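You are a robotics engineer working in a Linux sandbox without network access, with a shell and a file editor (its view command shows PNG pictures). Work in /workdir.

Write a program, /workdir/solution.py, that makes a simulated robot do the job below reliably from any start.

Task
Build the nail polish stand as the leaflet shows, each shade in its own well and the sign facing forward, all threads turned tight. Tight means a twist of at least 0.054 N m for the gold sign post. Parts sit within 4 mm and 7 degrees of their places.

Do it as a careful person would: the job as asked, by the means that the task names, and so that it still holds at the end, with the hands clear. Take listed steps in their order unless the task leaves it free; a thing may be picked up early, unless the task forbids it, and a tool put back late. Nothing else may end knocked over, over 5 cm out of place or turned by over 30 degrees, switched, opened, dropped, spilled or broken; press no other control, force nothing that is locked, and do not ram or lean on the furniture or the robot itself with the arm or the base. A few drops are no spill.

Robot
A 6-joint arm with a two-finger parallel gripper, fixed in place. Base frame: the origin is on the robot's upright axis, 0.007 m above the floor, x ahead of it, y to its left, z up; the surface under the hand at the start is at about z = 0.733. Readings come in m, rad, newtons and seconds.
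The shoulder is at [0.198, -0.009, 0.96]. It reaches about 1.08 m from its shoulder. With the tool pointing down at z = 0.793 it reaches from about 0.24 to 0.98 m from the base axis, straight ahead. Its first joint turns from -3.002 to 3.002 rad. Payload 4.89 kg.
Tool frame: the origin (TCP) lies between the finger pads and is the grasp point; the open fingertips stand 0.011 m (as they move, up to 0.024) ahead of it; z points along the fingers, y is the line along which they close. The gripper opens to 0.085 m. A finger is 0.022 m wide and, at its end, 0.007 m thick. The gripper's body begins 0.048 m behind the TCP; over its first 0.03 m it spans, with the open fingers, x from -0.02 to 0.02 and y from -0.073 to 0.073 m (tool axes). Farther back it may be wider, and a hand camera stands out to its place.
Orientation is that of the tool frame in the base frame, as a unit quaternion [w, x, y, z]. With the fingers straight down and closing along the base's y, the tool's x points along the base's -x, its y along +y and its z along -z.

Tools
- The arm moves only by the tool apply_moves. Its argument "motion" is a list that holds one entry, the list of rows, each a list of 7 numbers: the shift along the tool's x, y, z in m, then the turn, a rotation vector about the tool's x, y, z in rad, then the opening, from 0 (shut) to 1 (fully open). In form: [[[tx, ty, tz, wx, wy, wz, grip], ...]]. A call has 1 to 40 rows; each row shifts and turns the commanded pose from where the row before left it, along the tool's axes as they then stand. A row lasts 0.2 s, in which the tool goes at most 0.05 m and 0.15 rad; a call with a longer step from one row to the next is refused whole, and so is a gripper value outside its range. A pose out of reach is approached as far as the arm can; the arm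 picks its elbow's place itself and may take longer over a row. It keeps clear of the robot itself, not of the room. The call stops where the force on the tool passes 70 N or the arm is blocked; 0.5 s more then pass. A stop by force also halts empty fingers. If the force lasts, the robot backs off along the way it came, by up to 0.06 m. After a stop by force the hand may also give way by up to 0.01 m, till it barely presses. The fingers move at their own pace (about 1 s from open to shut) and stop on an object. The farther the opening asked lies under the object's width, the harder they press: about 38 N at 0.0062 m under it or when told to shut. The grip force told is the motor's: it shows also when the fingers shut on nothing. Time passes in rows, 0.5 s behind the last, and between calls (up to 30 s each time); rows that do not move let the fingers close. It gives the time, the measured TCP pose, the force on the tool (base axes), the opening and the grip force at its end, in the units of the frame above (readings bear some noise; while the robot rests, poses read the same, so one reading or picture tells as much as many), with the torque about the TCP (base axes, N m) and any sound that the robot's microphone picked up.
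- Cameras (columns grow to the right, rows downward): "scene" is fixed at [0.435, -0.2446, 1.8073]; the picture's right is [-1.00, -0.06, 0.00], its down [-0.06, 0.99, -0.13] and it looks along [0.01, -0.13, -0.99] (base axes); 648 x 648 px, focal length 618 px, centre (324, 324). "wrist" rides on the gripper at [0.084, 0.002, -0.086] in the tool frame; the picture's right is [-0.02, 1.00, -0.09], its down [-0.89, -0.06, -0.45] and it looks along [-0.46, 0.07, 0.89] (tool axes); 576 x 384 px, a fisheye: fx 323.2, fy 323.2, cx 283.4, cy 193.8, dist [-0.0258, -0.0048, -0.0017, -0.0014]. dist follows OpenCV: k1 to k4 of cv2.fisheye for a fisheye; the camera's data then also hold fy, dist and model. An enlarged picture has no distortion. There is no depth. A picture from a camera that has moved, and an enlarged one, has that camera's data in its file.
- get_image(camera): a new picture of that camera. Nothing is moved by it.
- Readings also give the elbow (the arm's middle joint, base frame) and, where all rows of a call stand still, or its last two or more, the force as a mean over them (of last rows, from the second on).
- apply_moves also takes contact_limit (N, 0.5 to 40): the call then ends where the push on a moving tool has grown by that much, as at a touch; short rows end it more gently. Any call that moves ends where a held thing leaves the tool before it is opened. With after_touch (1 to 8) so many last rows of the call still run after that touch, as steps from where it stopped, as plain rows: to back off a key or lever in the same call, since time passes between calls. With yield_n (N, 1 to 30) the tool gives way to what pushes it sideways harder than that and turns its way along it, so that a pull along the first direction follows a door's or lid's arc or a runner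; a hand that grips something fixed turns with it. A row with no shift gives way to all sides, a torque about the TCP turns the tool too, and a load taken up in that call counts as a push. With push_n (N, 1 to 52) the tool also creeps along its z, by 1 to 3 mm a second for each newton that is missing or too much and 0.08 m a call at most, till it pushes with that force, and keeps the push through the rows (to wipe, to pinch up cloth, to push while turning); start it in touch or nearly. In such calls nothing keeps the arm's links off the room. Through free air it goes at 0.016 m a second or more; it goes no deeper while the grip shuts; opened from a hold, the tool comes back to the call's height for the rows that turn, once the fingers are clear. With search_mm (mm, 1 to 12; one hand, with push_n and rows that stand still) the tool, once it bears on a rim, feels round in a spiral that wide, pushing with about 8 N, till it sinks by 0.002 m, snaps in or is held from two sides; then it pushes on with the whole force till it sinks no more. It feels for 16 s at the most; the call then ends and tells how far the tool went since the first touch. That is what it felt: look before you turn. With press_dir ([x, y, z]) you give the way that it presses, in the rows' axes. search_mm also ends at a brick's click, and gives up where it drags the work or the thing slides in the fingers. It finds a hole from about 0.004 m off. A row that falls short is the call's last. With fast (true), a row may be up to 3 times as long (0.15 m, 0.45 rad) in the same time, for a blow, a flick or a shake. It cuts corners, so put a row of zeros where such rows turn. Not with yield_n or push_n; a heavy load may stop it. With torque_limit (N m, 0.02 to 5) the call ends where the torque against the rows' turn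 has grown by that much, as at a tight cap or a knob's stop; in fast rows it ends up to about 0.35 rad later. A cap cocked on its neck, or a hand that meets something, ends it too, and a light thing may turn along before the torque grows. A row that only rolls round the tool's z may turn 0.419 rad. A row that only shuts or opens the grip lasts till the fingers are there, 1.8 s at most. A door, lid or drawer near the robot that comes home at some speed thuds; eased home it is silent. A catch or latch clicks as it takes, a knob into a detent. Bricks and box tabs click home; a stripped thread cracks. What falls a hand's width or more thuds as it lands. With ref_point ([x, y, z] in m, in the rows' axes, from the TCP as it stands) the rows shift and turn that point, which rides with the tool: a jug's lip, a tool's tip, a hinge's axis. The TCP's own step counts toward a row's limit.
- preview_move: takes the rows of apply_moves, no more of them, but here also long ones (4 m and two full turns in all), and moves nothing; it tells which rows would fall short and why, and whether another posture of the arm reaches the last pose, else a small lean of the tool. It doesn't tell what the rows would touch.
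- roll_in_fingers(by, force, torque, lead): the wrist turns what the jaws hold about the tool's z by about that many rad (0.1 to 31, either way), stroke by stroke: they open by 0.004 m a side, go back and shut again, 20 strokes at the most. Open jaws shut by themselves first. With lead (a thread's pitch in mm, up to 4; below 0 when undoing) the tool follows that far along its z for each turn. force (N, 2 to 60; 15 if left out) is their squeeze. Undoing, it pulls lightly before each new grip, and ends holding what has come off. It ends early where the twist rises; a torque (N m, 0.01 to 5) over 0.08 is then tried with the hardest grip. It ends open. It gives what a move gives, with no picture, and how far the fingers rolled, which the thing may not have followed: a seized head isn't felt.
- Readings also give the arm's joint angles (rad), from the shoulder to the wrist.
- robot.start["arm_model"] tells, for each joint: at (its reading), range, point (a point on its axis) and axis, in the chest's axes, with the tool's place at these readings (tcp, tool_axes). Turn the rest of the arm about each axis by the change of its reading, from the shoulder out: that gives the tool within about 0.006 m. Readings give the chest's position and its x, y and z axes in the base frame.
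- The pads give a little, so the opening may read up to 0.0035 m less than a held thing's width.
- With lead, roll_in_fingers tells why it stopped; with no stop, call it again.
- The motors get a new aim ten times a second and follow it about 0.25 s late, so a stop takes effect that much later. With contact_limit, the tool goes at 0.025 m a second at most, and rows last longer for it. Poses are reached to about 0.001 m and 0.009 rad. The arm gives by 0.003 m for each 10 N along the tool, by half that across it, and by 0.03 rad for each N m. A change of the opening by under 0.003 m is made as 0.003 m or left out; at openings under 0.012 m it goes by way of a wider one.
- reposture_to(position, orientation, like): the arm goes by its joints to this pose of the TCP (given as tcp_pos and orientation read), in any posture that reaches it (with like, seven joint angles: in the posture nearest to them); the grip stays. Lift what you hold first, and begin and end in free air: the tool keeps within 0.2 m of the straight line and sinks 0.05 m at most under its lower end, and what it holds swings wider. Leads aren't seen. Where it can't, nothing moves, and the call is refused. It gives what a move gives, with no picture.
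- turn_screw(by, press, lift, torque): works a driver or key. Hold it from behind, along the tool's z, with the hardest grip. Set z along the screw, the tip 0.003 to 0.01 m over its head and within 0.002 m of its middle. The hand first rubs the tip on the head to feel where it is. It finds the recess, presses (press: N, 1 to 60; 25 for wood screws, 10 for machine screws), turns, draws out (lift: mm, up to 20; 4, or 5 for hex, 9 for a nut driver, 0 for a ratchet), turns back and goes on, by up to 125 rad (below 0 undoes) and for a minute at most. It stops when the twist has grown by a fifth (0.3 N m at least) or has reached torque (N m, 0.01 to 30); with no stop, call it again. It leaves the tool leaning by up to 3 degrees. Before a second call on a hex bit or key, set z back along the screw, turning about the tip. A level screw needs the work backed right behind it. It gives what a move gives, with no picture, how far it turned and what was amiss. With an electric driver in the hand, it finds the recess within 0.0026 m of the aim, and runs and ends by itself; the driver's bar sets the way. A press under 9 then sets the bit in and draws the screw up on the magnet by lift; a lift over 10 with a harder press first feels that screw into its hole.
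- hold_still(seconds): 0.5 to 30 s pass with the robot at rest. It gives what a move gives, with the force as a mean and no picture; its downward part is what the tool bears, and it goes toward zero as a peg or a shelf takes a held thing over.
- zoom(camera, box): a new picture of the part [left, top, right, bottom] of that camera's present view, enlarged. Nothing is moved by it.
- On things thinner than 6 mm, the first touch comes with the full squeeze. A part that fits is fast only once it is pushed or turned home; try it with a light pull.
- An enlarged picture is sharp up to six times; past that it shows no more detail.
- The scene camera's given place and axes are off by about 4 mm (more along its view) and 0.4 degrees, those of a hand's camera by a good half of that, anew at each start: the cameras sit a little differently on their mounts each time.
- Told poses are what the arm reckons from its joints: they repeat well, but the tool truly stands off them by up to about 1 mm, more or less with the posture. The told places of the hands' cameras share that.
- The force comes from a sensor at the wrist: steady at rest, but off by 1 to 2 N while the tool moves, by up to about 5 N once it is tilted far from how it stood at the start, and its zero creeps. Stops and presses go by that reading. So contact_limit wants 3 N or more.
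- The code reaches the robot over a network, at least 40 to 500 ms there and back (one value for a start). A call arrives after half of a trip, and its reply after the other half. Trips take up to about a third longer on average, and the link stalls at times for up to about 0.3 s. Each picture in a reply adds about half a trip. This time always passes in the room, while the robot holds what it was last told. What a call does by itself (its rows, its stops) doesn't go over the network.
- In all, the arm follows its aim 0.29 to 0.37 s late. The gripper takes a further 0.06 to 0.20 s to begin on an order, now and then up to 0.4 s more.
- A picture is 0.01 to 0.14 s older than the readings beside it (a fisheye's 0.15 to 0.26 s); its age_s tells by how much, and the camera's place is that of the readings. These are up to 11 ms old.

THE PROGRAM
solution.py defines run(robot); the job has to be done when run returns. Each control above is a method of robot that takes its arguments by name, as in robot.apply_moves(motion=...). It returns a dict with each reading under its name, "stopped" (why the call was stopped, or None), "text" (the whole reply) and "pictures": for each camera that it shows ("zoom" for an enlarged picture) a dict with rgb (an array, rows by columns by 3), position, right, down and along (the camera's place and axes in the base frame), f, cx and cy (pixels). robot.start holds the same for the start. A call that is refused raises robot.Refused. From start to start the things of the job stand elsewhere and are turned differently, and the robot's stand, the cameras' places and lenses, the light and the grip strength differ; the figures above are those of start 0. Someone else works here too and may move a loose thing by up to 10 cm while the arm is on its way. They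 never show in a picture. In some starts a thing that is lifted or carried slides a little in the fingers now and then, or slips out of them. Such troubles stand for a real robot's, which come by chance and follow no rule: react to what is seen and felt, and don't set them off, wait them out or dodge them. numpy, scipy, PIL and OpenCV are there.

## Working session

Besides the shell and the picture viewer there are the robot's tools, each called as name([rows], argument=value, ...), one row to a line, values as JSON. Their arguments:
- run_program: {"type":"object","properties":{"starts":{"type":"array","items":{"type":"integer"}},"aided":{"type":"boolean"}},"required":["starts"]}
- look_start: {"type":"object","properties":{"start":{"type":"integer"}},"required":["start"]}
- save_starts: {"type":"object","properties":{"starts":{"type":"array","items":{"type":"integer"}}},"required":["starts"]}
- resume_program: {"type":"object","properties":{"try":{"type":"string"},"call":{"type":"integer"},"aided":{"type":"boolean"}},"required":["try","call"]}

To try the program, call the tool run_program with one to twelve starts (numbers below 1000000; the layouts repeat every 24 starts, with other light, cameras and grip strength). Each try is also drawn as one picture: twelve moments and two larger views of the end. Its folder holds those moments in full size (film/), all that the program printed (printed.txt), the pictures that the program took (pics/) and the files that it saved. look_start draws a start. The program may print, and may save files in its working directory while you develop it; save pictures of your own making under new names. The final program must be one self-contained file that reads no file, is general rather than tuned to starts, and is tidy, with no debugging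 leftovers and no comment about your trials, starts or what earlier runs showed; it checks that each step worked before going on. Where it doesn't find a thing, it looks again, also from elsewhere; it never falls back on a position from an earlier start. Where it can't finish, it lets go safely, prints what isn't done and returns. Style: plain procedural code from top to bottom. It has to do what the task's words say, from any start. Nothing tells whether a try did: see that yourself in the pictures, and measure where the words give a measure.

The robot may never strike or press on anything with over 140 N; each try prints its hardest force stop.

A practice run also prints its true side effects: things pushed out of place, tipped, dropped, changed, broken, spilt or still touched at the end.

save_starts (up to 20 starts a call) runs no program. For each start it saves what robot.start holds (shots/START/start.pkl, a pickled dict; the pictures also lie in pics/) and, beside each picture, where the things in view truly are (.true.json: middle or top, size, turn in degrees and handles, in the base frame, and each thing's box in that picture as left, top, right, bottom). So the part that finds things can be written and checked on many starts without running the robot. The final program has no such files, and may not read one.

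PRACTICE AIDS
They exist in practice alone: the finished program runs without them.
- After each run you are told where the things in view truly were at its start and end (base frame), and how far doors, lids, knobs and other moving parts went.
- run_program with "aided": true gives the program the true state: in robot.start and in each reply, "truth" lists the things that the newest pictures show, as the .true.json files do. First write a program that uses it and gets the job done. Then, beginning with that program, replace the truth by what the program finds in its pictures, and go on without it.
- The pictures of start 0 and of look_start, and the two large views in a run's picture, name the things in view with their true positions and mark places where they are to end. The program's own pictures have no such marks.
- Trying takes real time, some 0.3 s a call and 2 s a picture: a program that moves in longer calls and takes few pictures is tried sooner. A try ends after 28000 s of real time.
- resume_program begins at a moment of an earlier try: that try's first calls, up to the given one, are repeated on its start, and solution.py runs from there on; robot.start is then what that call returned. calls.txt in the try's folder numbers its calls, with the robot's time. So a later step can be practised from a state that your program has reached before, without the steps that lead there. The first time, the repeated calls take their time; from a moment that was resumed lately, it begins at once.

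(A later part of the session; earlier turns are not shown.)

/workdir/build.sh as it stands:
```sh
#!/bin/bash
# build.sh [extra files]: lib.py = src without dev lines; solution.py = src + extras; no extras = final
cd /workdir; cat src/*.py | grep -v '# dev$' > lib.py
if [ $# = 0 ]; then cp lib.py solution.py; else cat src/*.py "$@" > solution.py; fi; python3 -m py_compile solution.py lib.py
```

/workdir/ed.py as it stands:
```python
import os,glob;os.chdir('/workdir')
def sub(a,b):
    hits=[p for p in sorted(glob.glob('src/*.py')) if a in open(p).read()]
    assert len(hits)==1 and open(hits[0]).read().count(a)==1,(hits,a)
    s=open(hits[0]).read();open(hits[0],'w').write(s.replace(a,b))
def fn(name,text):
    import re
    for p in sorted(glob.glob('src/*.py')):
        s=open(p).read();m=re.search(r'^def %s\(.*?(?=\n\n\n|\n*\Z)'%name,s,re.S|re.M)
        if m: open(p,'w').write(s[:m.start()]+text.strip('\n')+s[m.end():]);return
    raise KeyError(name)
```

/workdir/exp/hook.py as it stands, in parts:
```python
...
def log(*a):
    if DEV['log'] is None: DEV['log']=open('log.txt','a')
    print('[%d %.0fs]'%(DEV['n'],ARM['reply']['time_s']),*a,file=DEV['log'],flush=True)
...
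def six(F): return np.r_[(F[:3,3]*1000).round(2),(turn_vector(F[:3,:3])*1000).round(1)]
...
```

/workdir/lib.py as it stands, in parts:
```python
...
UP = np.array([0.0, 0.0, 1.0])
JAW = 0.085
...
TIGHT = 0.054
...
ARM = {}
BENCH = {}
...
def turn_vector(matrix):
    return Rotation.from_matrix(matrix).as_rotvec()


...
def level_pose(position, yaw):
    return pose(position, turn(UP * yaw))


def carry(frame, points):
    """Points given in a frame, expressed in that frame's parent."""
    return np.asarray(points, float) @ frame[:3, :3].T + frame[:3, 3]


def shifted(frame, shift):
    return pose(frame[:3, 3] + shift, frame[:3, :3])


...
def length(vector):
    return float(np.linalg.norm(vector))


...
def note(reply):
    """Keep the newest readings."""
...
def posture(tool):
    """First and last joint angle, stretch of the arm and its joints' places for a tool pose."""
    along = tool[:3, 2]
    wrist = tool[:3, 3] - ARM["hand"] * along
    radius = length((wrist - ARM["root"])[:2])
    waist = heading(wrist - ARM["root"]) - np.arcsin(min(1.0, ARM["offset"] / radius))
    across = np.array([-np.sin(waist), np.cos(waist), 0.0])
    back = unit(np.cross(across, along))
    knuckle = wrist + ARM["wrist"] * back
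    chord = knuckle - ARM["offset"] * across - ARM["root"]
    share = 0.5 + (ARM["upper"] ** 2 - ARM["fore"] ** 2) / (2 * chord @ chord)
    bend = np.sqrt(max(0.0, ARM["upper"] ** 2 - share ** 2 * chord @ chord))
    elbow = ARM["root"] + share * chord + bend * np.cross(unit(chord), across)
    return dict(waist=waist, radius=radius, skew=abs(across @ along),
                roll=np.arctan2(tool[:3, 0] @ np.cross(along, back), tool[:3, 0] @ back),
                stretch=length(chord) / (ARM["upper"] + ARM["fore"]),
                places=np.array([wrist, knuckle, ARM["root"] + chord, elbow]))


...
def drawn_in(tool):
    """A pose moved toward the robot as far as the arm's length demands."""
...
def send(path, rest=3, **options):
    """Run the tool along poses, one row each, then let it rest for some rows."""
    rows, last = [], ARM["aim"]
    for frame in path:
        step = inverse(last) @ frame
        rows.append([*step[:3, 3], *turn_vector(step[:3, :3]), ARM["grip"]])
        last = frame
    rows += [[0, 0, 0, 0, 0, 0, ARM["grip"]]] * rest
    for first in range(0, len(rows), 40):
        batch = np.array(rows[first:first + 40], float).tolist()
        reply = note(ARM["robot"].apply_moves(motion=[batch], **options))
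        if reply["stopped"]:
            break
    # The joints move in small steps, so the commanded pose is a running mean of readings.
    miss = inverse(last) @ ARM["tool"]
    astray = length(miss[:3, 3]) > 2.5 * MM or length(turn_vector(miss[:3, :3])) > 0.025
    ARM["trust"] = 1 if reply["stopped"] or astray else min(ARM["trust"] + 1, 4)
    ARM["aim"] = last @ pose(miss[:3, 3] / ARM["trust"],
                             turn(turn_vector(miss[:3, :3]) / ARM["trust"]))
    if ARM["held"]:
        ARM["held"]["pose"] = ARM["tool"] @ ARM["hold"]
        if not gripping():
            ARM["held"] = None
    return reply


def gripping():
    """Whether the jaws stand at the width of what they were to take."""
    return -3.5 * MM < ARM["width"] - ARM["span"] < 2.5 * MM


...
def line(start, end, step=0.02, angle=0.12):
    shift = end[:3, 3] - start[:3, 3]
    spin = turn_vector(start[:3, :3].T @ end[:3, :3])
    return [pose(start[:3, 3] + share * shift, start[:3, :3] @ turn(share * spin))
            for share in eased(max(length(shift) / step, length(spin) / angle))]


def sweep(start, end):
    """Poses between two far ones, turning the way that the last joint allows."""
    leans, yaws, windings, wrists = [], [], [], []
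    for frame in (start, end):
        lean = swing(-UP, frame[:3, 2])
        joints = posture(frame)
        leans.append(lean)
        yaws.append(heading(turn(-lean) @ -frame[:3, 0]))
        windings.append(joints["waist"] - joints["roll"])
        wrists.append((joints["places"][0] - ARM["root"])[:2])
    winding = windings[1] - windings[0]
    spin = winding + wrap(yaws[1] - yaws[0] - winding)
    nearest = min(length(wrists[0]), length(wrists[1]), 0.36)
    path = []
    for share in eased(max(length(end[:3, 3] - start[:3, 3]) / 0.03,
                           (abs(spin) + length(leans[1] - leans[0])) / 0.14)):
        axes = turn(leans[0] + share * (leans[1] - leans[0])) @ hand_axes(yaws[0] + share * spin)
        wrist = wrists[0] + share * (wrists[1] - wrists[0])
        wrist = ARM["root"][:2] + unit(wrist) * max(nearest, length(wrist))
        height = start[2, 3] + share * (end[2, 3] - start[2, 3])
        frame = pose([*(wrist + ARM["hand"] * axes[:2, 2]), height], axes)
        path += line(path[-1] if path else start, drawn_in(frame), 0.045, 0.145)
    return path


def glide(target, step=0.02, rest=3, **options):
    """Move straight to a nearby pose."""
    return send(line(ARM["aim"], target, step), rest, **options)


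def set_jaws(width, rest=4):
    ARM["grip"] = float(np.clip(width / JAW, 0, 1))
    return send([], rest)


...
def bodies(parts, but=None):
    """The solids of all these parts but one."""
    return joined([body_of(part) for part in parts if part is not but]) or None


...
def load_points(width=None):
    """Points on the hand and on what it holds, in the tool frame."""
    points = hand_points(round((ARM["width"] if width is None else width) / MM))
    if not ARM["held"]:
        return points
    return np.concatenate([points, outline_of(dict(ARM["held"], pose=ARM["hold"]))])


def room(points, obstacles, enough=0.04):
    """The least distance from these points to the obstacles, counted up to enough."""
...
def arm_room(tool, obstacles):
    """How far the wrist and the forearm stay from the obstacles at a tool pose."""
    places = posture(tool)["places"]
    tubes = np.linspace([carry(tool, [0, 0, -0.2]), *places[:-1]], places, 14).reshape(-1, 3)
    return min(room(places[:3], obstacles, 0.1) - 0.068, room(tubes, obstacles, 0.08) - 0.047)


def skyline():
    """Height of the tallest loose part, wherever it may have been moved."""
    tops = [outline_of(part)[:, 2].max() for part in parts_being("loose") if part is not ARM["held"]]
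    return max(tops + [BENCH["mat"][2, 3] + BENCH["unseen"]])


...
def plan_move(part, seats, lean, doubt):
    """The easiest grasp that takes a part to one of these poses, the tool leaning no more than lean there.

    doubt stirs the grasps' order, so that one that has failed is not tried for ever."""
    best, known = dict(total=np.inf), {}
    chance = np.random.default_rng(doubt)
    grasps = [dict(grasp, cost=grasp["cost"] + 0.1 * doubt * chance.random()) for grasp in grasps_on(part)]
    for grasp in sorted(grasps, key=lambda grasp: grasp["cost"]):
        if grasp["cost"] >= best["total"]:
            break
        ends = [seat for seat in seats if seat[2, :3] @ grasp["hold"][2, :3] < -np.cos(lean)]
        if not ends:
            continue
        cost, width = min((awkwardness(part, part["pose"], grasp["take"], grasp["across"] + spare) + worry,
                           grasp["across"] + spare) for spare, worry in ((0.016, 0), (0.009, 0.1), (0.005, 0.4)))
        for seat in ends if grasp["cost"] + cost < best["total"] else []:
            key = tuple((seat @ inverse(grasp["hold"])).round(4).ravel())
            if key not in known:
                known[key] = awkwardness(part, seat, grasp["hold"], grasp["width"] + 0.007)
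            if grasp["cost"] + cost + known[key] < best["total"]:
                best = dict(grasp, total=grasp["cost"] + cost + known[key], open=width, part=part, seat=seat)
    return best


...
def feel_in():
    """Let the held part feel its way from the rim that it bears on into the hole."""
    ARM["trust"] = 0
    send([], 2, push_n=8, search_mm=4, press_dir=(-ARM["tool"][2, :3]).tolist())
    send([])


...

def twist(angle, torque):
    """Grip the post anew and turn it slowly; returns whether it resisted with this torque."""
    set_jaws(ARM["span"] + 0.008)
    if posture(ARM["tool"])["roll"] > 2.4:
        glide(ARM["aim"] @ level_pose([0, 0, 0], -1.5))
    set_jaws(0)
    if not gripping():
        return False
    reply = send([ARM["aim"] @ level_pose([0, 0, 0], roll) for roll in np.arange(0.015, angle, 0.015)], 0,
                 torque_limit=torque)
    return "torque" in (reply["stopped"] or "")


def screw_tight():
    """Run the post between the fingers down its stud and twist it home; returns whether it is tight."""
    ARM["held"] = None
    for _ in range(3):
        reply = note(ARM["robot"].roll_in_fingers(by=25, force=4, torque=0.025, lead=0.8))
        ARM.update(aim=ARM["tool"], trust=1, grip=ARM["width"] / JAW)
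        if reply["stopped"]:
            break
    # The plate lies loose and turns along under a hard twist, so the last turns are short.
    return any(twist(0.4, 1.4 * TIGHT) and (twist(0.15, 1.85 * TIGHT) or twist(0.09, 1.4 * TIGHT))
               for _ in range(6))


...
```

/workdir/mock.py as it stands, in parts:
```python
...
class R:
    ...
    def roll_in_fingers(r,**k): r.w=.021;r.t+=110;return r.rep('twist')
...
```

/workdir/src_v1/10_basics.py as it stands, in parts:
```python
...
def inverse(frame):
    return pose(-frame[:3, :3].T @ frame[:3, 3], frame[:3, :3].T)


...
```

```bash
cd /workdir && grep -h "twist\|roll_in" runs/02[0-4]_start*/log.txt | cut -c1-260 | head -120
```

```text
[95 227s] roll_in_fingers {'by': 25, 'force': 4, 'torque': 0.025, 'lead': 0.8} wrist_force: [0.2, 0.4, -0.1]|mean force: [0.13, 0.28, -0.22]|ft_torque: [-0.07, 0.02, -0.01]|grip_width: 0.0211|fingers rolled: 18.326|strokes: 7
[96 298s] roll_in_fingers {'by': 25, 'force': 4, 'torque': 0.025, 'lead': 0.8} wrist_force: [0.4, -0.3, -0.4]|mean force: [0.38, -0.23, -0.45]|ft_torque: [0.03, 0.05, 0.0]|grip_width: 0.0211|fingers rolled: 5.655|strokes: 4|stopped: the twist at the wrist rose
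[99 345s]     twist 0.0756 0.2702554998906157 True [0.04, 0.09, -0.01] [0.05, 0.08, -0.07]
[102 353s]     twist 0.0999 0.13668235641317117 True [0.04, 0.08, -0.02] [0.05, 0.01, -0.04]
[124 391s] roll_in_fingers {'by': 25, 'force': 4, 'torque': 0.025, 'lead': 0.8} wrist_force: [0.4, -0.2, -0.8]|mean force: [0.17, -0.14, -0.56]|ft_torque: [0.01, 0.06, -0.01]|grip_width: 0.0211|fingers rolled: 18.151|strokes: 7
[125 461s] roll_in_fingers {'by': 25, 'force': 4, 'torque': 0.025, 'lead': 0.8} wrist_force: [0.4, 0.2, -0.7]|mean force: [0.31, 0.31, -0.73]|ft_torque: [-0.03, 0.07, -0.01]|grip_width: 0.0211|fingers rolled: 5.829|strokes: 4|stopped: the twist at the wrist ro
[128 510s]     twist 0.0756 0.3314713564715875 True [-0.07, 0.06, 0.0] [0.0, 0.0, -0.04]
[131 516s]     twist 0.0999 0.006276010779848969 True [-0.06, 0.03, 0.0] [-0.09, 0.02, -0.05]
[102 244s] roll_in_fingers {'by': 25, 'force': 4, 'torque': 0.025, 'lead': 0.8} wrist_force: [-0.2, -0.2, -0.1]|mean force: [-0.22, -0.3, 0.12]|ft_torque: [0.05, -0.04, 0.0]|grip_width: 0.0215|fingers rolled: 18.151|strokes: 7
[103 316s] roll_in_fingers {'by': 25, 'force': 4, 'torque': 0.025, 'lead': 0.8} wrist_force: [-0.7, -0.3, -0.2]|mean force: [-0.58, -0.39, 0.0]|ft_torque: [0.06, -0.09, -0.01]|grip_width: 0.0203|fingers rolled: 5.271|strokes: 4|stopped: the twist at the wrist 
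[106 362s]     twist 0.0756 0.23363897930802008 True [0.03, -0.14, -0.02] [-0.02, -0.02, -0.07]
[109 367s]     twist 0.0999 0.016465458115785668 True [-0.01, 0.0, -0.03] [0.01, 0.01, -0.07]
[136 419s] roll_in_fingers {'by': 25, 'force': 4, 'torque': 0.025, 'lead': 0.8} wrist_force: [0.1, 0.1, 0.4]|mean force: [-0.01, 0.07, 0.27]|ft_torque: [-0.02, 0.02, 0.0]|grip_width: 0.0203|fingers rolled: 18.326|strokes: 7
[137 485s] roll_in_fingers {'by': 25, 'force': 4, 'torque': 0.025, 'lead': 0.8} wrist_force: [0.1, -0.2, 0.6]|mean force: [0.13, -0.11, 0.71]|ft_torque: [0.03, 0.02, 0.0]|grip_width: 0.0215|fingers rolled: 4.835|strokes: 4|stopped: the twist at the wrist rose 
[140 530s]     twist 0.0756 0.21334250910230404 True [0.04, 0.03, 0.01] [0.04, -0.01, -0.05]
[143 536s]     twist 0.0999 0.012646364452805571 True [0.03, 0.0, 0.02] [0.09, 0.02, -0.06]
[100 288s] roll_in_fingers {'by': 25, 'force': 4, 'torque': 0.025, 'lead': 0.8} wrist_force: [0.2, 0.1, 0.0]|mean force: [0.01, -0.09, -0.05]|ft_torque: [0.02, 0.02, 0.03]|grip_width: 0.02|fingers rolled: 18.326|strokes: 7
[101 357s] roll_in_fingers {'by': 25, 'force': 4, 'torque': 0.025, 'lead': 0.8} wrist_force: [-0.5, 0.1, -0.7]|mean force: [-0.5, 0.38, -0.35]|ft_torque: [0.03, -0.07, 0.02]|grip_width: 0.02|fingers rolled: 7.54|strokes: 5|stopped: the twist at the wrist rose 
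[104 413s]     twist 0.0756 0.19661561399793837 True [-0.01, -0.06, -0.01] [-0.06, 0.01, -0.06]
[107 421s]     twist 0.0999 0.13162732969664073 True [-0.04, -0.03, -0.03] [0.04, 0.0, 0.08]
[128 463s] roll_in_fingers {'by': 25, 'force': 4, 'torque': 0.025, 'lead': 0.8} wrist_force: [0.3, 0.0, -0.2]|mean force: [0.08, 0.17, -0.11]|ft_torque: [0.02, 0.03, 0.04]|grip_width: 0.02|fingers rolled: 18.5|strokes: 7
[129 528s] roll_in_fingers {'by': 25, 'force': 4, 'torque': 0.025, 'lead': 0.8} wrist_force: [0.1, 0.0, 0.5]|mean force: [-0.12, 0.2, 0.35]|ft_torque: [0.01, 0.02, 0.04]|grip_width: 0.02|fingers rolled: 7.086|strokes: 5|stopped: the twist at the wrist rose to 
[132 583s]     twist 0.0756 0.17220148595254436 True [-0.02, 0.0, 0.05] [-0.05, 0.04, -0.02]
[135 592s]     twist 0.0999 0.12362961176392812 True [-0.01, 0.07, 0.05] [-0.02, 0.02, -0.03]
[94 239s] roll_in_fingers {'by': 25, 'force': 4, 'torque': 0.025, 'lead': 0.8} wrist_force: [0.8, 1.1, -0.1]|mean force: [0.53, 1.05, -0.23]|ft_torque: [-0.17, 0.1, -0.01]|grip_width: 0.02|fingers rolled: 18.326|strokes: 7
[95 310s] roll_in_fingers {'by': 25, 'force': 4, 'torque': 0.025, 'lead': 0.8} wrist_force: [0.6, 0.4, 0.1]|mean force: [0.49, 0.41, 0.16]|ft_torque: [-0.06, 0.07, 0.0]|grip_width: 0.02|fingers rolled: 2.304|strokes: 3|stopped: the twist at the wrist rose to t
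[98 343s]     twist 0.0756 0.08659968748370557 True [-0.03, 0.06, 0.02] [-0.04, 0.09, -0.05]
[101 349s]     twist 0.0999 0.010130935600198381 True [-0.06, 0.11, 0.01] [-0.07, 0.03, -0.05]
[142 440s] roll_in_fingers {'by': 25, 'force': 4, 'torque': 0.025, 'lead': 0.8} wrist_force: [1.3, -0.2, 0.6]|mean force: [1.1, 0.0, 0.43]|ft_torque: [0.02, 0.18, 0.01]|grip_width: 0.02|fingers rolled: 18.326|strokes: 7
[143 512s] roll_in_fingers {'by': 25, 'force': 4, 'torque': 0.025, 'lead': 0.8} wrist_force: [0.8, 0.3, 0.1]|mean force: [0.9, 0.33, 0.1]|ft_torque: [-0.05, 0.12, -0.02]|grip_width: 0.0208|fingers rolled: 2.217|strokes: 3|stopped: the twist at the wrist rose t
[146 547s]     twist 0.0756 0.2000379336985386 True [-0.06, 0.13, -0.02] [-0.04, 0.13, 0.07]
[149 552s]     twist 0.0999 0.0121376919368429 True [-0.01, 0.15, 0.02] [0.03, 0.13, -0.06]
[99 226s] roll_in_fingers {'by': 25, 'force': 4, 'torque': 0.025, 'lead': 0.8} wrist_force: [0.1, -0.6, -0.6]|mean force: [0.19, -0.33, -0.58]|ft_torque: [0.09, 0.01, 0.01]|grip_width: 0.0195|fingers rolled: 18.326|strokes: 7
[100 295s] roll_in_fingers {'by': 25, 'force': 4, 'torque': 0.025, 'lead': 0.8} wrist_force: [0.1, 0.0, -0.5]|mean force: [0.08, -0.25, -0.57]|ft_torque: [0.01, 0.02, 0.03]|grip_width: 0.0195|fingers rolled: 11.118|strokes: 6|stopped: the twist at the wrist ro
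[103 365s]     twist 0.0756 0.14231336530960345 True [0.06, -0.01, 0.04] [0.04, 0.04, 0.0]
[106 370s]     twist 0.0999 0.0071368189924175506 True [0.08, 0.0, 0.06] [0.02, 0.04, -0.02]
[134 418s] roll_in_fingers {'by': 25, 'force': 4, 'torque': 0.025, 'lead': 0.8} wrist_force: [0.1, -0.3, -0.3]|mean force: [0.07, -0.25, -0.36]|ft_torque: [0.04, 0.02, 0.06]|grip_width: 0.0195|fingers rolled: 18.326|strokes: 7
[135 481s] roll_in_fingers {'by': 25, 'force': 4, 'torque': 0.025, 'lead': 0.8} wrist_force: [0.6, -0.4, -0.7]|mean force: [0.51, -0.43, -0.45]|ft_torque: [0.06, 0.07, 0.03]|grip_width: 0.0195|fingers rolled: 11.205|strokes: 6|stopped: the twist at the wrist r
[138 545s]     twist 0.0756 0.1764793696735461 True [0.05, 0.06, 0.03] [0.09, 0.04, 0.03]
[141 550s]     twist 0.0999 0.0063102040738568935 True [0.07, 0.02, 0.02] [0.06, 0.12, 0.0]
[94 229s] roll_in_fingers {'by': 25, 'force': 4, 'torque': 0.025, 'lead': 0.8} wrist_force: [-0.2, -0.2, -0.1]|mean force: [-0.36, 0.03, -0.03]|ft_torque: [0.02, -0.03, 0.01]|grip_width: 0.0216|fingers rolled: 18.5|strokes: 7
[95 301s] roll_in_fingers {'by': 25, 'force': 4, 'torque': 0.025, 'lead': 0.8} wrist_force: [0.3, -0.1, 0.0]|mean force: [0.19, -0.16, -0.07]|ft_torque: [0.0, 0.02, 0.0]|grip_width: 0.0213|fingers rolled: 7.959|strokes: 5|stopped: the twist at the wrist rose t
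[98 359s]     twist 0.0756 0.25704875094659574 True [-0.04, 0.0, -0.01] [0.04, 0.04, -0.05]
[101 364s]     twist 0.0999 0.016109787902668864 True [0.02, 0.06, -0.01] [-0.02, 0.01, -0.04]
[123 403s] roll_in_fingers {'by': 25, 'force': 4, 'torque': 0.025, 'lead': 0.8} wrist_force: [0.3, 0.5, 0.1]|mean force: [0.21, 0.44, 0.11]|ft_torque: [-0.1, 0.05, 0.01]|grip_width: 0.0216|fingers rolled: 18.326|strokes: 7
[124 469s] roll_in_fingers {'by': 25, 'force': 4, 'torque': 0.025, 'lead': 0.8} wrist_force: [0.1, 0.0, -0.1]|mean force: [0.17, 0.17, -0.01]|ft_torque: [-0.03, -0.01, 0.02]|grip_width: 0.0216|fingers rolled: 8.063|strokes: 5|stopped: the twist at the wrist ro
[127 524s]     twist 0.0756 0.20606350443716157 True [-0.02, -0.01, 0.01] [0.04, -0.07, -0.02]
[130 529s]     twist 0.0999 0.009979255856263152 True [-0.02, -0.05, 0.03] [-0.03, -0.04, -0.02]
[93 227s] roll_in_fingers {'by': 25, 'force': 4, 'torque': 0.025, 'lead': 0.8} wrist_force: [-0.5, 1.4, -0.1]|mean force: [-0.39, 1.23, 0.02]|ft_torque: [-0.21, -0.08, 0.0]|grip_width: 0.0196|fingers rolled: 18.326|strokes: 7
[94 290s] roll_in_fingers {'by': 25, 'force': 4, 'torque': 0.025, 'lead': 0.8} wrist_force: [-0.1, 1.4, -0.5]|mean force: [-0.02, 1.32, -0.62]|ft_torque: [-0.21, -0.01, 0.0]|grip_width: 0.0193|fingers rolled: 3.526|strokes: 4|stopped: the twist at the wrist ro
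[97 334s]     twist 0.0756 0.265849730426487 True [-0.2, 0.01, 0.0] [-0.11, -0.06, 0.03]
[100 339s]     twist 0.0999 0.003981351120270691 True [-0.15, -0.04, 0.02] [-0.23, -0.09, -0.06]
[124 385s] roll_in_fingers {'by': 25, 'force': 4, 'torque': 0.025, 'lead': 0.8} wrist_force: [0.0, 0.5, 0.3]|mean force: [0.05, 0.7, 0.38]|ft_torque: [-0.1, -0.01, 0.0]|grip_width: 0.0196|fingers rolled: 18.5|strokes: 7
[125 448s] roll_in_fingers {'by': 25, 'force': 4, 'torque': 0.025, 'lead': 0.8} wrist_force: [-0.6, 1.1, 0.0]|mean force: [-0.62, 1.29, 0.01]|ft_torque: [-0.18, -0.1, 0.01]|grip_width: 0.0193|fingers rolled: 3.159|strokes: 4|stopped: the twist at the wrist ros
[128 493s]     twist 0.0756 0.2748712531199147 True [-0.17, -0.06, 0.02] [-0.18, -0.08, -0.04]
[131 498s]     twist 0.0999 0.01597008806832457 True [-0.18, -0.11, 0.01] [-0.2, 0.0, -0.06]
[94 225s] roll_in_fingers {'by': 25, 'force': 4, 'torque': 0.025, 'lead': 0.8} wrist_force: [-0.3, 0.1, 0.2]|mean force: [-0.21, -0.06, 0.13]|ft_torque: [-0.02, -0.04, 0.01]|grip_width: 0.0196|fingers rolled: 18.326|strokes: 7
[95 296s] roll_in_fingers {'by': 25, 'force': 4, 'torque': 0.025, 'lead': 0.8} wrist_force: [-0.3, 0.2, 0.2]|mean force: [-0.22, 0.17, 0.19]|ft_torque: [-0.03, -0.03, -0.01]|grip_width: 0.0196|fingers rolled: 3.56|strokes: 4|stopped: the twist at the wrist ros
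[98 343s]     twist 0.0756 0.3431365236475122 True [-0.04, -0.03, -0.01] [0.0, -0.05, -0.05]
[101 348s]     twist 0.0999 0.005587391259787694 True [0.01, -0.04, 0.0] [0.01, -0.05, -0.04]
[121 384s] roll_in_fingers {'by': 25, 'force': 4, 'torque': 0.025, 'lead': 0.8} wrist_force: [-0.3, 0.5, 0.1]|mean force: [-0.39, 0.55, 0.17]|ft_torque: [-0.07, -0.03, -0.01]|grip_width: 0.0201|fingers rolled: 18.5|strokes: 7
[122 452s] roll_in_fingers {'by': 25, 'force': 4, 'torque': 0.025, 'lead': 0.8} wrist_force: [-0.5, 0.3, 0.3]|mean force: [-0.35, 0.36, 0.4]|ft_torque: [-0.04, -0.06, -0.02]|grip_width: 0.0207|fingers rolled: 3.56|strokes: 4|stopped: the twist at the wrist ros
[125 496s]     twist 0.0756 0.2037082964761842 True [-0.02, -0.09, -0.03] [-0.1, -0.06, -0.08]
[128 504s]     twist 0.0999 0.13365411260459126 True [-0.05, 0.0, -0.02] [-0.08, 0.0, 0.02]
[114 284s] roll_in_fingers {'by': 25, 'force': 4, 'torque': 0.025, 'lead': 0.8} wrist_force: [-0.7, -0.2, -0.6]|mean force: [-1.04, -0.34, -0.76]|ft_torque: [0.04, -0.1, -0.03]|grip_width: 0.0216|fingers rolled: 18.326|strokes: 7
[115 352s] roll_in_fingers {'by': 25, 'force': 4, 'torque': 0.025, 'lead': 0.8} wrist_force: [-1.0, 0.4, -0.7]|mean force: [-0.92, 0.33, -0.7]|ft_torque: [-0.06, -0.17, 0.01]|grip_width: 0.0216|fingers rolled: 2.409|strokes: 3|stopped: the twist at the wrist r
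[118 388s]     twist 0.0756 0.3767985303756149 True [-0.05, -0.15, 0.03] [0.08, -0.26, -0.03]
[121 396s]     twist 0.0999 0.14565226760082883 False [0.09, -0.24, 0.04] [0.01, -0.18, 0.11]
[124 401s]     twist 0.0756 0.010190141435947318 True [-0.03, -0.22, 0.01] [0.07, -0.19, -0.09]
[177 540s] roll_in_fingers {'by': 25, 'force': 4, 'torque': 0.025, 'lead': 0.8} wrist_force: [-1.1, -0.6, -0.7]|mean force: [-1.2, -0.58, -0.75]|ft_torque: [0.09, -0.14, 0.0]|grip_width: 0.0216|fingers rolled: 17.977|strokes: 7
[178 610s] roll_in_fingers {'by': 25, 'force': 4, 'torque': 0.025, 'lead': 0.8} wrist_force: [-1.2, -0.5, -0.5]|mean force: [-1.25, -0.43, -0.52]|ft_torque: [0.06, -0.16, 0.0]|grip_width: 0.0211|fingers rolled: 2.321|strokes: 3|stopped: the twist at the wrist 
[181 648s]     twist 0.0756 0.32782051961525543 True [0.03, -0.15, 0.0] [-0.02, -0.14, -0.08]
[184 653s]     twist 0.0999 0.02009605245736379 True [0.02, -0.09, -0.02] [0.06, -0.2, -0.08]
[114 324s] roll_in_fingers {'by': 25, 'force': 4, 'torque': 0.025, 'lead': 0.8} wrist_force: [0.2, -0.2, 0.6]|mean force: [0.46, -0.17, 0.65]|ft_torque: [0.03, 0.04, 0.0]|grip_width: 0.02|fingers rolled: 15.359|strokes: 6
[115 385s] roll_in_fingers {'by': 25, 'force': 4, 'torque': 0.025, 'lead': 0.8} wrist_force: [0.0, -0.2, 0.6]|mean force: [0.03, -0.29, 0.69]|ft_torque: [0.04, -0.01, 0.02]|grip_width: 0.02|fingers rolled: 8.796|strokes: 5|stopped: the twist at the wrist rose 
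[118 445s]     twist 0.0756 0.294721289721943 True [0.03, -0.05, -0.03] [0.03, 0.07, -0.03]
[121 451s]     twist 0.0999 0.005922355799061394 True [0.06, 0.05, -0.05] [0.03, 0.06, -0.06]
```

```bash
cd /workdir && grep -h -B4 -A3 "left the tool\|leaves the tool\|slipped" runs/02[0-3]_start*/log.txt | cut -c1-220 | head -120; grep -c "FIND AGAIN" runs/02[0-3]_start*/log.txt
```

```text
[232 721s]   glance rail 232 0.96 [-0.1  -0.04 -0.   -0.   -0.   -0.  ]
[234 726s]   glance rail 234 0.96 [ 0.12 -0.09 -0.   -0.    0.   -0.3 ]
[235 728s]   shut 0.0392 0.038928433846898015 [0.1, 0.7, 0.2]
[237 732s]   hold 237 0.95 [-0.21  0.05  0.12 -0.9  -2.5  -0.9 ] 0.0392
[238 732s] apply_moves {} wrist_force: [0.5, -0.2, -2.2]|ft_torque: [0.03, 0.07, -0.01]|grip_width: 0.0|heard: thud|stopped in row 9: the held thing left the tool; the commanded pose is now the measured one
[238 734s]   FLY stopped in row 9: the held thing left the tool; the commanded pose is now the measured one [ 237.01  190.54  -26.39   -8.1   -12.   3104.7 ] [ 0.1996 -0.3502  0.9509]
[240 740s] FIND AGAIN rail [ 236.8 -156.3  163. ]
[250 761s]   below [0.21, 0.21, 0.21, 0.19, 0.2, 0.21, 0.22, 0.21, 0.23, 0.23, 0.23, 0.23, 0.21, 0.25, 0.27, 0.87, 0.87, 0.84, 0.87, 0.87]
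[250 761s] STEP back rail 1 [ 238.6 -163.1  -15.8] True cost 0.05 total 0.08 spare 0.016 
--
[106 361s]   glance post 106 0.91 [-0.31 -0.63 -0.   -0.   -0.   -0.4 ]
[108 365s]   glance post 108 0.92 [-0.17  0.25 -0.   -0.   -0.   -1.7 ]
[109 368s]   shut 0.0136 0.013661545887241557 [0.4, 0.5, 1.0]
[111 372s]   hold 111 0.89 [ 0.33 -0.44 -0.11 -2.1  -0.9  -0.  ] 0.0136
[112 372s] apply_moves {} wrist_force: [0.7, 0.1, 0.4]|ft_torque: [-0.02, 0.12, 0.03]|grip_width: 0.0|heard: thud|stopped in row 22: the held thing left the tool; the commanded pose is now the measured one
[112 377s]   FLY stopped in row 22: the held thing left the tool; the commanded pose is now the measured one [  0.42   1.03 -61.61   1.3    5.6   -2.2 ] [ 0.4043 -0.6857  1.037 ]
[114 383s] FIND AGAIN post [ 58.8  70.5 117.5]
[124 408s]   below [0.29, 0.36, 0.32, 0.32, 0.27, 0.27, 0.31, 0.31, 0.35, 0.39, 0.38, 0.36, 0.32, 0.32, 0.34, 0.33]
[124 408s]   spot post 1 [0.89]
--
[237 745s]   glance rail 237 0.97 [ 0.33  0.42 -0.   -0.    0.   -0.1 ]
[239 750s]   glance rail 239 0.97 [-0.09  0.31 -0.   -0.    0.    0.  ]
[240 753s]   shut 0.0392 0.039117232108792366 [1.2, -0.1, 0.8]
[242 756s]   hold 242 0.97 [-0.43 -0.44 -0.22  1.6  -2.3  -0.3 ] 0.0392
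[243 756s] apply_moves {} wrist_force: [1.5, 0.7, 0.2]|ft_torque: [-0.09, 0.21, -0.01]|grip_width: 0.0|stopped in row 7: the held thing left the tool; the commanded pose is now the measured one
[243 759s]   FLY stopped in row 7: the held thing left the tool; the commanded pose is now the measured one [ -250.48   -43.7      4.8      4.1      4.9  -2942.3 ] [ 0.2076 -0.6196  0.9272]
[245 765s] FIND AGAIN rail [249.9  -7.9 130. ]
[255 793s]   below [0.25, 0.24, 0.25, 0.23, 0.24, 0.24, 0.25, 0.26, 0.26, 0.27, 0.47, 0.89, 0.89, 0.88, 0.88, 0.88, 0.88]
[255 793s] STEP back rail 1 [250.5  -7.6 -15.6] True cost 0.04 total 0.10 spare 0.016 
--
[376 1051s]   glance teal bottle 376 0.89 [-0.22 -0.04  0.   -0.   -0.   -2.  ]
[378 1055s]   glance teal bottle 378 0.88 [ 0.01 -0.18  0.   -0.   -0.   -2.2 ]
[379 1058s]   shut 0.014 0.01425125290395702 [0.3, -0.2, 1.1]
[381 1062s]   hold 381 0.82 [ 0.02 -0.07 -0.43 -0.5   0.2   0.  ] 0.014
[382 1062s] apply_moves {} wrist_force: [0.8, 0.1, 0.8]|ft_torque: [-0.02, 0.11, -0.01]|grip_width: 0.0|heard: thud|stopped in row 9: the held thing left the tool; the commanded pose is now the measured one
[382 1064s]   FLY stopped in row 9: the held thing left the tool; the commanded pose is now the measured one [ 104.91   40.03  -27.47   -1.     -1.1  -346.8 ] [ 0.5122 -0.492   0.9718]
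[384 1070s] FIND AGAIN teal bottle [ -61.9 -114.8  133.4]
[394 1096s]   below [0.25, 0.25, 0.26, 0.25, 0.25, 0.25, 0.28, 0.28, 0.27, 0.47, 0.47, 0.47, 0.46, 0.78, 0.77, 0.79, 0.74]
[394 1096s] STEP teal bottle 1 [ -62.1 -112.9  -16. ] True cost 0.03 total 0.05 spare 0.016 
--
[156 584s]   glance side 156 0.89 [0.24 0.49 0.   0.   0.   2.6 ]
[158 589s]   glance side 158 0.88 [ 0.12 -0.12 -0.    0.    0.   -3.9 ]
[159 592s]   shut 0.006 0.0056737486625938775 [0.2, 0.1, 0.3]
[161 595s]   hold 161 0.89 [-0.05 -0.23 -0.14  3.   -5.4  -4.9 ] 0.006
[162 595s] apply_moves {} wrist_force: [-0.2, -0.1, -0.4]|ft_torque: [-0.01, -0.05, 0.01]|grip_width: 0.0|heard: thud|stopped in row 13: the held thing left the tool; the commanded pose is now the measured one
[162 599s]   FLY stopped in row 13: the held thing left the tool; the commanded pose is now the measured one [ -26.74  -61.98  -32.68    1.7    -3.9  -828.2 ] [ 0.5187 -0.2449  0.9013]
[164 604s] FIND AGAIN side [164.8  19.8  77.2]
[174 630s]   below [0.22, 0.22, 0.23, 0.23, 0.22, 0.21, 0.18, 0.19, 0.19, 0.18, 0.18, 0.19]
[174 630s]   spot side 1 [0.82, 0.42, 0.36]
--
[234 762s] STEP back rail 0 [ 264.1 -155.4  -15.7] True cost 0.30 total 0.53 spare 0.016 
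[236 767s]   glance rail 236 0.93 [ 0.37 -0.21 -0.   -0.    0.   -0.2 ]
[238 772s]   glance rail 238 0.94 [ 0.35 -0.14 -0.    0.   -0.    0.5 ]
[239 775s]   shut 0.0399 0.03961670118793619 [0.4, -0.3, 0.4]
[240 775s] apply_moves {} wrist_force: [0.4, -0.3, -0.6]|ft_torque: [0.0, 0.1, -0.02]|grip_width: 0.0219|stopped in row 11: the held thing left the tool; the commanded pose is now the measured one
[242 783s] FIND AGAIN rail [ 263.4 -155.3   13.7]
[253 812s]   below [0.94, 0.93, 0.93, 0.93, 0.93]
[253 812s] STEP back rail 1 [ 264.  -156.5  -16. ] True cost 0.18 total 0.30 spare 0.016 
--
[510 1305s]   glance sign 510 0.94 [-0.7  0.2  0.  -0.  -0.  -0.3]
[512 1310s]   glance sign 512 0.89 [ 0.13 -0.11  0.   -0.   -0.    0.1 ]
[513 1313s]   shut 0.0048 0.004678354160384425 [0.1, -0.1, 0.2]
[515 1316s]   hold 515 0.89 [-0.12 -0.43 -0.34 -2.5  -4.9   0.  ] 0.0048
[516 1316s] apply_moves {} wrist_force: [0.4, -0.1, -0.4]|ft_torque: [0.01, 0.05, 0.01]|grip_width: 0.0|stopped in row 6: the held thing left the tool; the commanded pose is now the measured one
[516 1318s]   FLY stopped in row 6: the held thing left the tool; the commanded pose is now the measured one [-117.49 -108.15  144.32   -2.     -4.2   349.6 ] [ 0.8195 -0.16    0.8854]
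[518 1323s] FIND AGAIN sign [-114.1  181.    77.1]
[528 1350s]   below [0.26, 0.24, 0.25, 0.24, 0.24, 0.23, 0.22, 0.21, 0.2, 0.2, 0.19]
[528 1350s]   spot sign 1 [0.8]
runs/020_start0/log.txt:1
runs/020_start4/log.txt:4
runs/021_start4/log.txt:0
runs/022_start1/log.txt:0
runs/022_start17/log.txt:3
runs/023_start32/log.txt:0
runs/023_start33/log.txt:4
runs/023_start39/log.txt:0
runs/023_start40/log.txt:0
```

```bash
cd /workdir && cp -r src src_v4 && cat > tmp/p1.py <<'EOF'
from ed import *
fn('twist','''
def twist(angle, torque):
    """Grip the post anew and turn it slowly; returns whether it resisted with this torque.

    The plate lies loose, so it is pressed onto the mat to keep it from turning along."""
    set_jaws(ARM["span"] + 0.008)
    if posture(ARM["tool"])["roll"] > 2.3:
        glide(ARM["aim"] @ level_pose([0, 0, 0], -1.5))
    set_jaws(0)
    if not gripping():
        return False
    send([], 6, push_n=8)
    before, t0 = ARM["tool"], ARM["reply"]["ft_torque"] + ARM["reply"]["wrist_force"]  # dev
    reply = send([ARM["aim"] @ level_pose([0, 0, 0], angle * row / 36) for row in range(1, 37)], 0,
                 torque_limit=torque, push_n=8)
    log("    twist", torque, turn_vector(before[:3, :3].T @ ARM["tool"][:3, :3])[2], bool(reply["stopped"]), t0, reply["ft_torque"])  # dev
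    set_jaws(ARM["span"] + 0.008)
    return "torque" in (reply["stopped"] or "")
''')
sub('''    set_jaws(ARM["span"] + 0.008)
    if posture(ARM["tool"])["roll"] > 2.3:''','''    if posture(ARM["tool"])["roll"] > 2.3:''')
fn('screw_tight','''
def screw_tight():
    """Run the post between the fingers down its stud and twist it home; returns whether it is tight."""
    ARM["held"] = None
    for _ in range(6):
        reply = note(ARM["robot"].roll_in_fingers(by=25, force=4, torque=0.025, lead=0.8))
        ARM.update(aim=ARM["tool"], trust=1, grip=ARM["width"] / JAW)
        if reply["stopped"] and any(twist(0.54, 1.6 * TIGHT) and twist(0.29, 2.3 * TIGHT) for _ in range(2)):
            return True
    return False
''')
sub('''    ARM["trust"] = 1 if reply["stopped"] or astray else min(ARM["trust"] + 1, 4)''','''    ARM["trust"] = 1 if reply["stopped"] or astray or "push_n" in options else min(ARM["trust"] + 1, 4)''')
sub('''    ARM["trust"] = 0
    send([], 2, push_n=8, search_mm=4''','''    send([], 2, push_n=8, search_mm=4''')
fn('fly','''
def is_clear(path, points, obstacles):
    """Whether the hand and the arm pass everything along a path; its slow ends may be tighter."""
    for before, after in zip(path, path[1:]):
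        for frame in line(before, after, 0.02, 0.1):
            from_end = min(length((frame - end)[:2, 3]) + 0.1 * length((frame - end)[:3, 0])
                           for end in (path[0], path[-1]))
            wanted = min(0.02, 0.008 + 0.08 * from_end)
            if min(room(carry(frame, points), obstacles, wanted), arm_room(frame, obstacles)) < wanted:
                return False
    return True


def fly(target):
    """Go to a pose by the lowest way that clears everything; returns whether it was reached."""
    start, points, obstacles = ARM["aim"], load_points(), bodies(BENCH["parts"], ARM["held"])
    lowest = [carry(frame, points)[:, 2].min() for frame in (start, target)]
    far = (length((target - start)[:2, 3]) > 0.03
           or length(turn_vector(start[:3, :3].T @ target[:3, :3])) > 0.3)
    for level in (skyline() + 0.02 if far else min(lowest)) + np.arange(0, 0.3, 0.015):
        raised = [drawn_in(shifted(frame, UP * max(0, level - low)))
                  for frame, low in zip((start, target), lowest)]
        path = sweep(*raised)
        if is_clear(raised[:1] + path, points, obstacles):
            break
    if ARM["held"]: log("  level", round(level - BENCH["mat"][2, 3], 3), len(path))  # dev
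    reply = send(line(start, raised[0]) + path + line(raised[1], target), 4)
    if reply["stopped"] or length((ARM["tool"] - target)[:3, 3]) > 0.01: log("  FLY", reply["stopped"], six(inverse(target) @ ARM["tool"]), ARM["tool"][:3, 3])  # dev
    return not reply["stopped"] and length((ARM["tool"] - target)[:3, 3]) < 0.01
''')
EOF
python3 tmp/p1.py 2>&1 || PYTHONPATH=. python3 tmp/p1.py; cat mock.py; cat sm.py
```

```text
# mock.py start seed failrate : logic test of solution.py with stubbed perception
import sys,os;sys.path.insert(0,'/workdir')
from dev import *
import solution as s,copy
os.makedirs('/workdir/tmp/m',exist_ok=True);os.chdir('/workdir/tmp/m');os.system('rm -f *.txt *.pkl')
i,seed,rate=int(sys.argv[1]),int(sys.argv[2]),float(sys.argv[3]);rng=np.random.default_rng(seed)
D=load(i);a,b=pickle.load(open(f'/workdir/data/bench{i}.pkl','rb'))
class R:
    class Refused(Exception): pass
    start=D['start'];T=s.pose(start['tcp_pos'],Rq(start['orientation']));w=.085;t=0;lost=False
    def rep(r,stop=None):
        q=Rot.from_matrix(r.T[:3,:3]).as_quat()
        return {'tcp_pos':r.T[:3,3].copy(),'orientation':[q[3],*q[:3]],'grip_width':r.w,'stopped':stop,'text':'','time_s':r.t,'wrist_force':[0,0,0],'ft_torque':[0,0,0.1*(stop=='torque')],'joint angles':[0]*7}
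    def apply_moves(r,motion,**k):
        assert 1<=len(motion[0])<=40
        for row in motion[0][:3 if 'torque_limit' in k else 40]:
            assert s.length(row[:3])<=.05 and s.length(row[3:6])<=.15 and 0<=row[6]<=1,row
            r.T=r.T@s.pose(row[:3],s.turn(row[3:6]));r.t+=max(.2,s.length(row[:3])/.025*('contact_limit' in k))
            j=s.posture(r.T)
            if j['stretch']>.996 or abs(j['roll'])>3.0 or j['waist']<-1.95: s.log('LIMIT',j['stretch'],j['roll'],j['waist'])
            if row[6]>0: r.lost=False
            r.w=row[6]*.085 if row[6]>0 or r.lost else s.ARM['span']
        if row[6]==0 and rng.random()<rate: r.lost=True;r.w=0;return r.rep('the held thing left the tool')
        return r.rep('torque' if 'torque_limit' in k else None)
    def roll_in_fingers(r,**k): r.w=.021;r.t+=110;return r.rep('twist')
    def hold_still(r,**k): return r.rep()
def shoot(m,h):
    T=s.ARM['tool'];return dict(n=0,tool=T,told=T@s.ARM['mount'],pose=s.camera_on(T),f=500,centre=np.array([288,288.]),rgb=np.ones((576,576,3),np.float32),hand=s.placed(s.gripper_solids(s.ARM['width']),T))
s.shoot_window=shoot
s.fit=lambda *a,**k:0.2 if rng.random()<rate else 0.9
gone=[];_f=s.forget
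def forget(p): gone.append(p);_f(p)
s.forget=forget
def spot(kind,count,*a):
    out=[]
    for p in [p for p in gone if p['kind']==kind][-count:]:
        rests=s.resting_poses(kind)[:1 if kind=='rail' else 2];rest=rests[rng.integers(len(rests))]
        P=s.free_places(p,rest[:3,:3],rng.uniform(0,6.3,4))
        out.append(dict(kind=kind,name=kind,state='loose',match=.9,pose=P[rng.integers(len(P))] if P else p['pose']))
    return out
s.spot=spot
def fp():
    s.ARM.update({k:a[k] for k in('mount','lens')});s.BENCH.update(b);s.build_shapes(b['scale']);return []
s.find_plate=fp;s.read_leaflet=lambda:b['order']
r=R();s.run(r);print('sim time',r.t,'calls',s.DEV['n']);os.system('grep -c "FIND AGAIN" log.txt; grep LIMIT log.txt | head -5; grep -A30 Traceback log.txt')
# sm.py start... : anomalies and statistics of the latest log
import sys,re,glob,numpy as np,collections
for a in sys.argv[1:]:
    d=a if '/' in a else sorted(glob.glob(f'/workdir/runs/*_start{a}'))[-1];L=open(d+'/log.txt').read().split('\n');print('=====',d)
    S=collections.defaultdict(list);kind=lab='';tries=0
    def vec(l): return np.array(re.findall(r'\[([^\]]*)\]',l)[1].split(),float)
    for l in L:
        w=l.split()[2:];show=False
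        if not l.startswith('['): 
            if l.strip(): print(l)
            continue
        if w[0]=='STEP':
            m=re.match(r'.*STEP (.*?) (\d+) \[.*total ([\d.]+)',l);lab=m[1];kind=lab.split()[-1];show=m[2]!='0' or float(m[3])>.8;tries=0
        elif w[0]=='glance':
            i=[k for k,x in enumerate(w) if x.isdigit()][0];q=float(w[i+1]);v=vec(l);S['glance'].append(q);show=q<.66 or np.abs(v[:3]).max()>1.6 or np.abs(v[3:]).max()>25
        elif w[0]=='hold':
            q=float(w[2]);v=vec(l);S['hold'].append(q);show=q<(.58 if kind=='bottle' else .68) or np.abs(v[:3]).max()>1.6 or np.abs(v[3:]).max()>35
        elif w[0]=='stand':
            q=float(w[2]);v=vec(l);S['stand'].append(q);show=q<.7 or np.abs(v[:3]).max()>1.6 or abs(v[5])>20
        elif w[0]=='gaps':
            v=vec(l);tries+=1;show=v.max()>(5.5 if kind=='post' else 2.5) or tries>1
            if not show: S['gap '+kind].append(v.mean())
        elif w[0]=='spot': print('  ',' '.join(w[1:]),end=';' if w[1]!='sign' and not lab else '\n')
        elif w[0]=='twist': S['twist'].append('%.2f%s'%(float(w[2]),'' if w[3]=='True' else 'x'))
        elif w[0]=='SAVE': end=l
        elif w[0]=='roll_in_fingers': S['twist'].append('R'+re.search(r'rolled: ([\d.]+)',l)[1][:4])
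        elif w[0] in('found','named'): show=bool(lab)
        elif w[0]=='apply_moves': l=l[:12]+'|'.join(l.split('|')[3:]).replace('; the commanded pose is now the measured one','');show=True
        elif w[0] not in('miss','pressed','shut','plate','leaflet','below') and lab: show=True
        if show: print(re.sub(r' +',' ',l.replace('; the commanded pose is now the measured one',''))[:170],'' if w[0]=='STEP' else '<'+lab)
    print(' '.join(S.pop('twist',[])),'|','; '.join('%s %.2f/%.2f'%(k,np.min(v),np.median(v)) for k,v in S.items()),end)
```

```bash
cd /workdir && cat > tmp/p2.py <<'EOF'
from ed import *
sub('line(before, after, 0.02, 0.1)','line(before, after, 0.015, 0.07)')
sub('''                roll=np.arctan2(tool[:3, 0] @ np.cross(along, back), tool[:3, 0] @ back),
''','''''')
sub('''    return dict(waist=waist, radius=radius, skew=abs(across @ along),
''','''    roll = np.arctan2(tool[:3, 0] @ np.cross(along, back), tool[:3, 0] @ back)
    return dict(waist=waist, roll=roll, winding=waist - roll, radius=radius, skew=abs(across @ along),
''')
sub('windings.append(joints["waist"] - joints["roll"])','windings.append(joints["winding"])')
sub('''            if grasp["cost"] + cost + known[key] < best["total"]:
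                best = dict(grasp, total=grasp["cost"] + cost + known[key], open=width, part=part, seat=seat)
''','''            spin = np.ptp([posture(frame @ inverse(grasp["hold"]))["winding"] for frame in (part["pose"], seat)])
            total = grasp["cost"] + cost + known[key] + 0.04 * spin
            if total < best["total"]:
                best = dict(grasp, total=total, open=width, part=part, seat=seat)
''')
EOF
PYTHONPATH=. python3 tmp/p2.py; sed -i 's/^s.find_plate=fp;/s.calibrate=lambda v:None;s.find_plate=fp;/' mock.py; ./build.sh exp/hook.py; export OMP_NUM_THREADS=1 OPENBLAS_NUM_THREADS=1; ls data; time python3 mock.py 0 0 0; grep "level\|STEP" tmp/m/log.txt | cut -c1-120
```

```text
bench0.pkl
bench1.pkl
bench10.pkl
bench15.pkl
bench16.pkl
bench17.pkl
bench2.pkl
bench20.pkl
bench22.pkl
bench23.pkl
bench4.pkl
bench9.pkl
cal0.pkl
cal1.pkl
cal10.pkl
cal15.pkl
cal16.pkl
cal17.pkl
cal2.pkl
cal20.pkl
cal22.pkl
cal23.pkl
cal4.pkl
cal9.pkl
parts0.pkl
parts1.pkl
parts10.pkl
parts15.pkl
parts16.pkl
parts17.pkl
parts2.pkl
parts20.pkl
parts22.pkl
parts23.pkl
parts4.pkl
parts9.pkl
0
The stand is built.
sim time 831.5619688378989 calls 249
[30 94s] STEP left post 0 [321.5 117.2 -15.4] True cost 0.00 total 0.00 spare 0.016 
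[34 105s]   level 0.178 15
[49 238s] STEP right post 0 [335.4  59.  -15.4] True cost 0.00 total 0.01 spare 0.016 
[53 249s]   level 0.106 12
[68 380s] STEP left side 0 [241.   28.3 -15.4] True cost 0.00 total 0.14 spare 0.016 
[72 393s]   level 0.181 14
[78 410s] STEP right side 0 [228.2  76.  -15.4] True cost 0.00 total 0.10 spare 0.016 
[82 424s]   level 0.076 14
[88 438s] STEP front rail 0 [259.4 -36.1 -15.6] True cost 0.00 total 0.51 spare 0.009 
[92 450s]   level 0.076 11
[98 463s] STEP middle rail 0 [244.2 -97.  -15.4] True cost 0.00 total 0.73 spare 0.005 
[102 474s]   level 0.076 11
[108 488s] STEP back rail 0 [ 234.8 -155.9  -15.3] True cost 0.00 total 0.19 spare 0.016 
[112 502s]   level 0.076 13
[118 516s] STEP white bottle 0 [-287.8   37.6  -15.4] True cost 0.00 total 0.00 spare 0.016 
[122 528s]   level 0.076 10
[128 541s] STEP grey bottle 0 [-213.1 -161.7  -15.4] True cost 0.00 total 0.01 spare 0.016 
[132 551s]   level 0.076 12
[138 564s] STEP brown bottle 0 [-338.8 -151.6  -15.4] True cost 0.00 total 0.03 spare 0.016 
[142 575s]   level 0.166 16
[148 590s] STEP black bottle 0 [-145.9 -122.7  -15.4] True cost 0.00 total 0.03 spare 0.016 
[152 600s]   level 0.166 11
[158 614s] STEP green bottle 0 [-377.    59.5  -15.4] True cost 0.00 total 0.06 spare 0.016 
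[162 627s]   level 0.106 13
[168 640s] STEP teal bottle 0 [ -82.3 -136.   -15.4] True cost 0.00 total 0.03 spare 0.016 
[172 649s]   level 0.076 7
[178 662s] STEP blue bottle 0 [-341.    64.9  -15.4] True cost 0.00 total 0.03 spare 0.016 
[182 673s]   level 0.166 15
[188 688s] STEP purple bottle 0 [  88.3 -161.6  -15.4] True cost 0.00 total 0.02 spare 0.016 
[192 698s]   level 0.076 8
[198 710s] STEP red bottle 0 [  27.6 -160.9  -15.4] True cost 0.00 total 0.01 spare 0.016 
[202 719s]   level 0.076 7
[208 731s] STEP orange bottle 0 [-400.4  -26.7  -27.9] True cost 0.00 total 0.03 spare 0.016 
[212 742s]   level 0.106 15
[218 757s] STEP yellow bottle 0 [ -50.5 -173.1  -15.4] True cost 0.00 total 0.03 spare 0.016 
[222 766s]   level 0.076 7
[228 778s] STEP pink bottle 0 [-256.1  -71.3  -15.4] True cost 0.00 total 0.03 spare 0.016 
[232 788s]   level 0.115 13
[238 803s] STEP sign 0 [-83.5 191.  -27.9] True cost 0.00 total 0.07 spare 0.016 
[242 816s]   level 0.07 9
real	0m7.847s
user	0m7.445s
sys	0m0.284s
```

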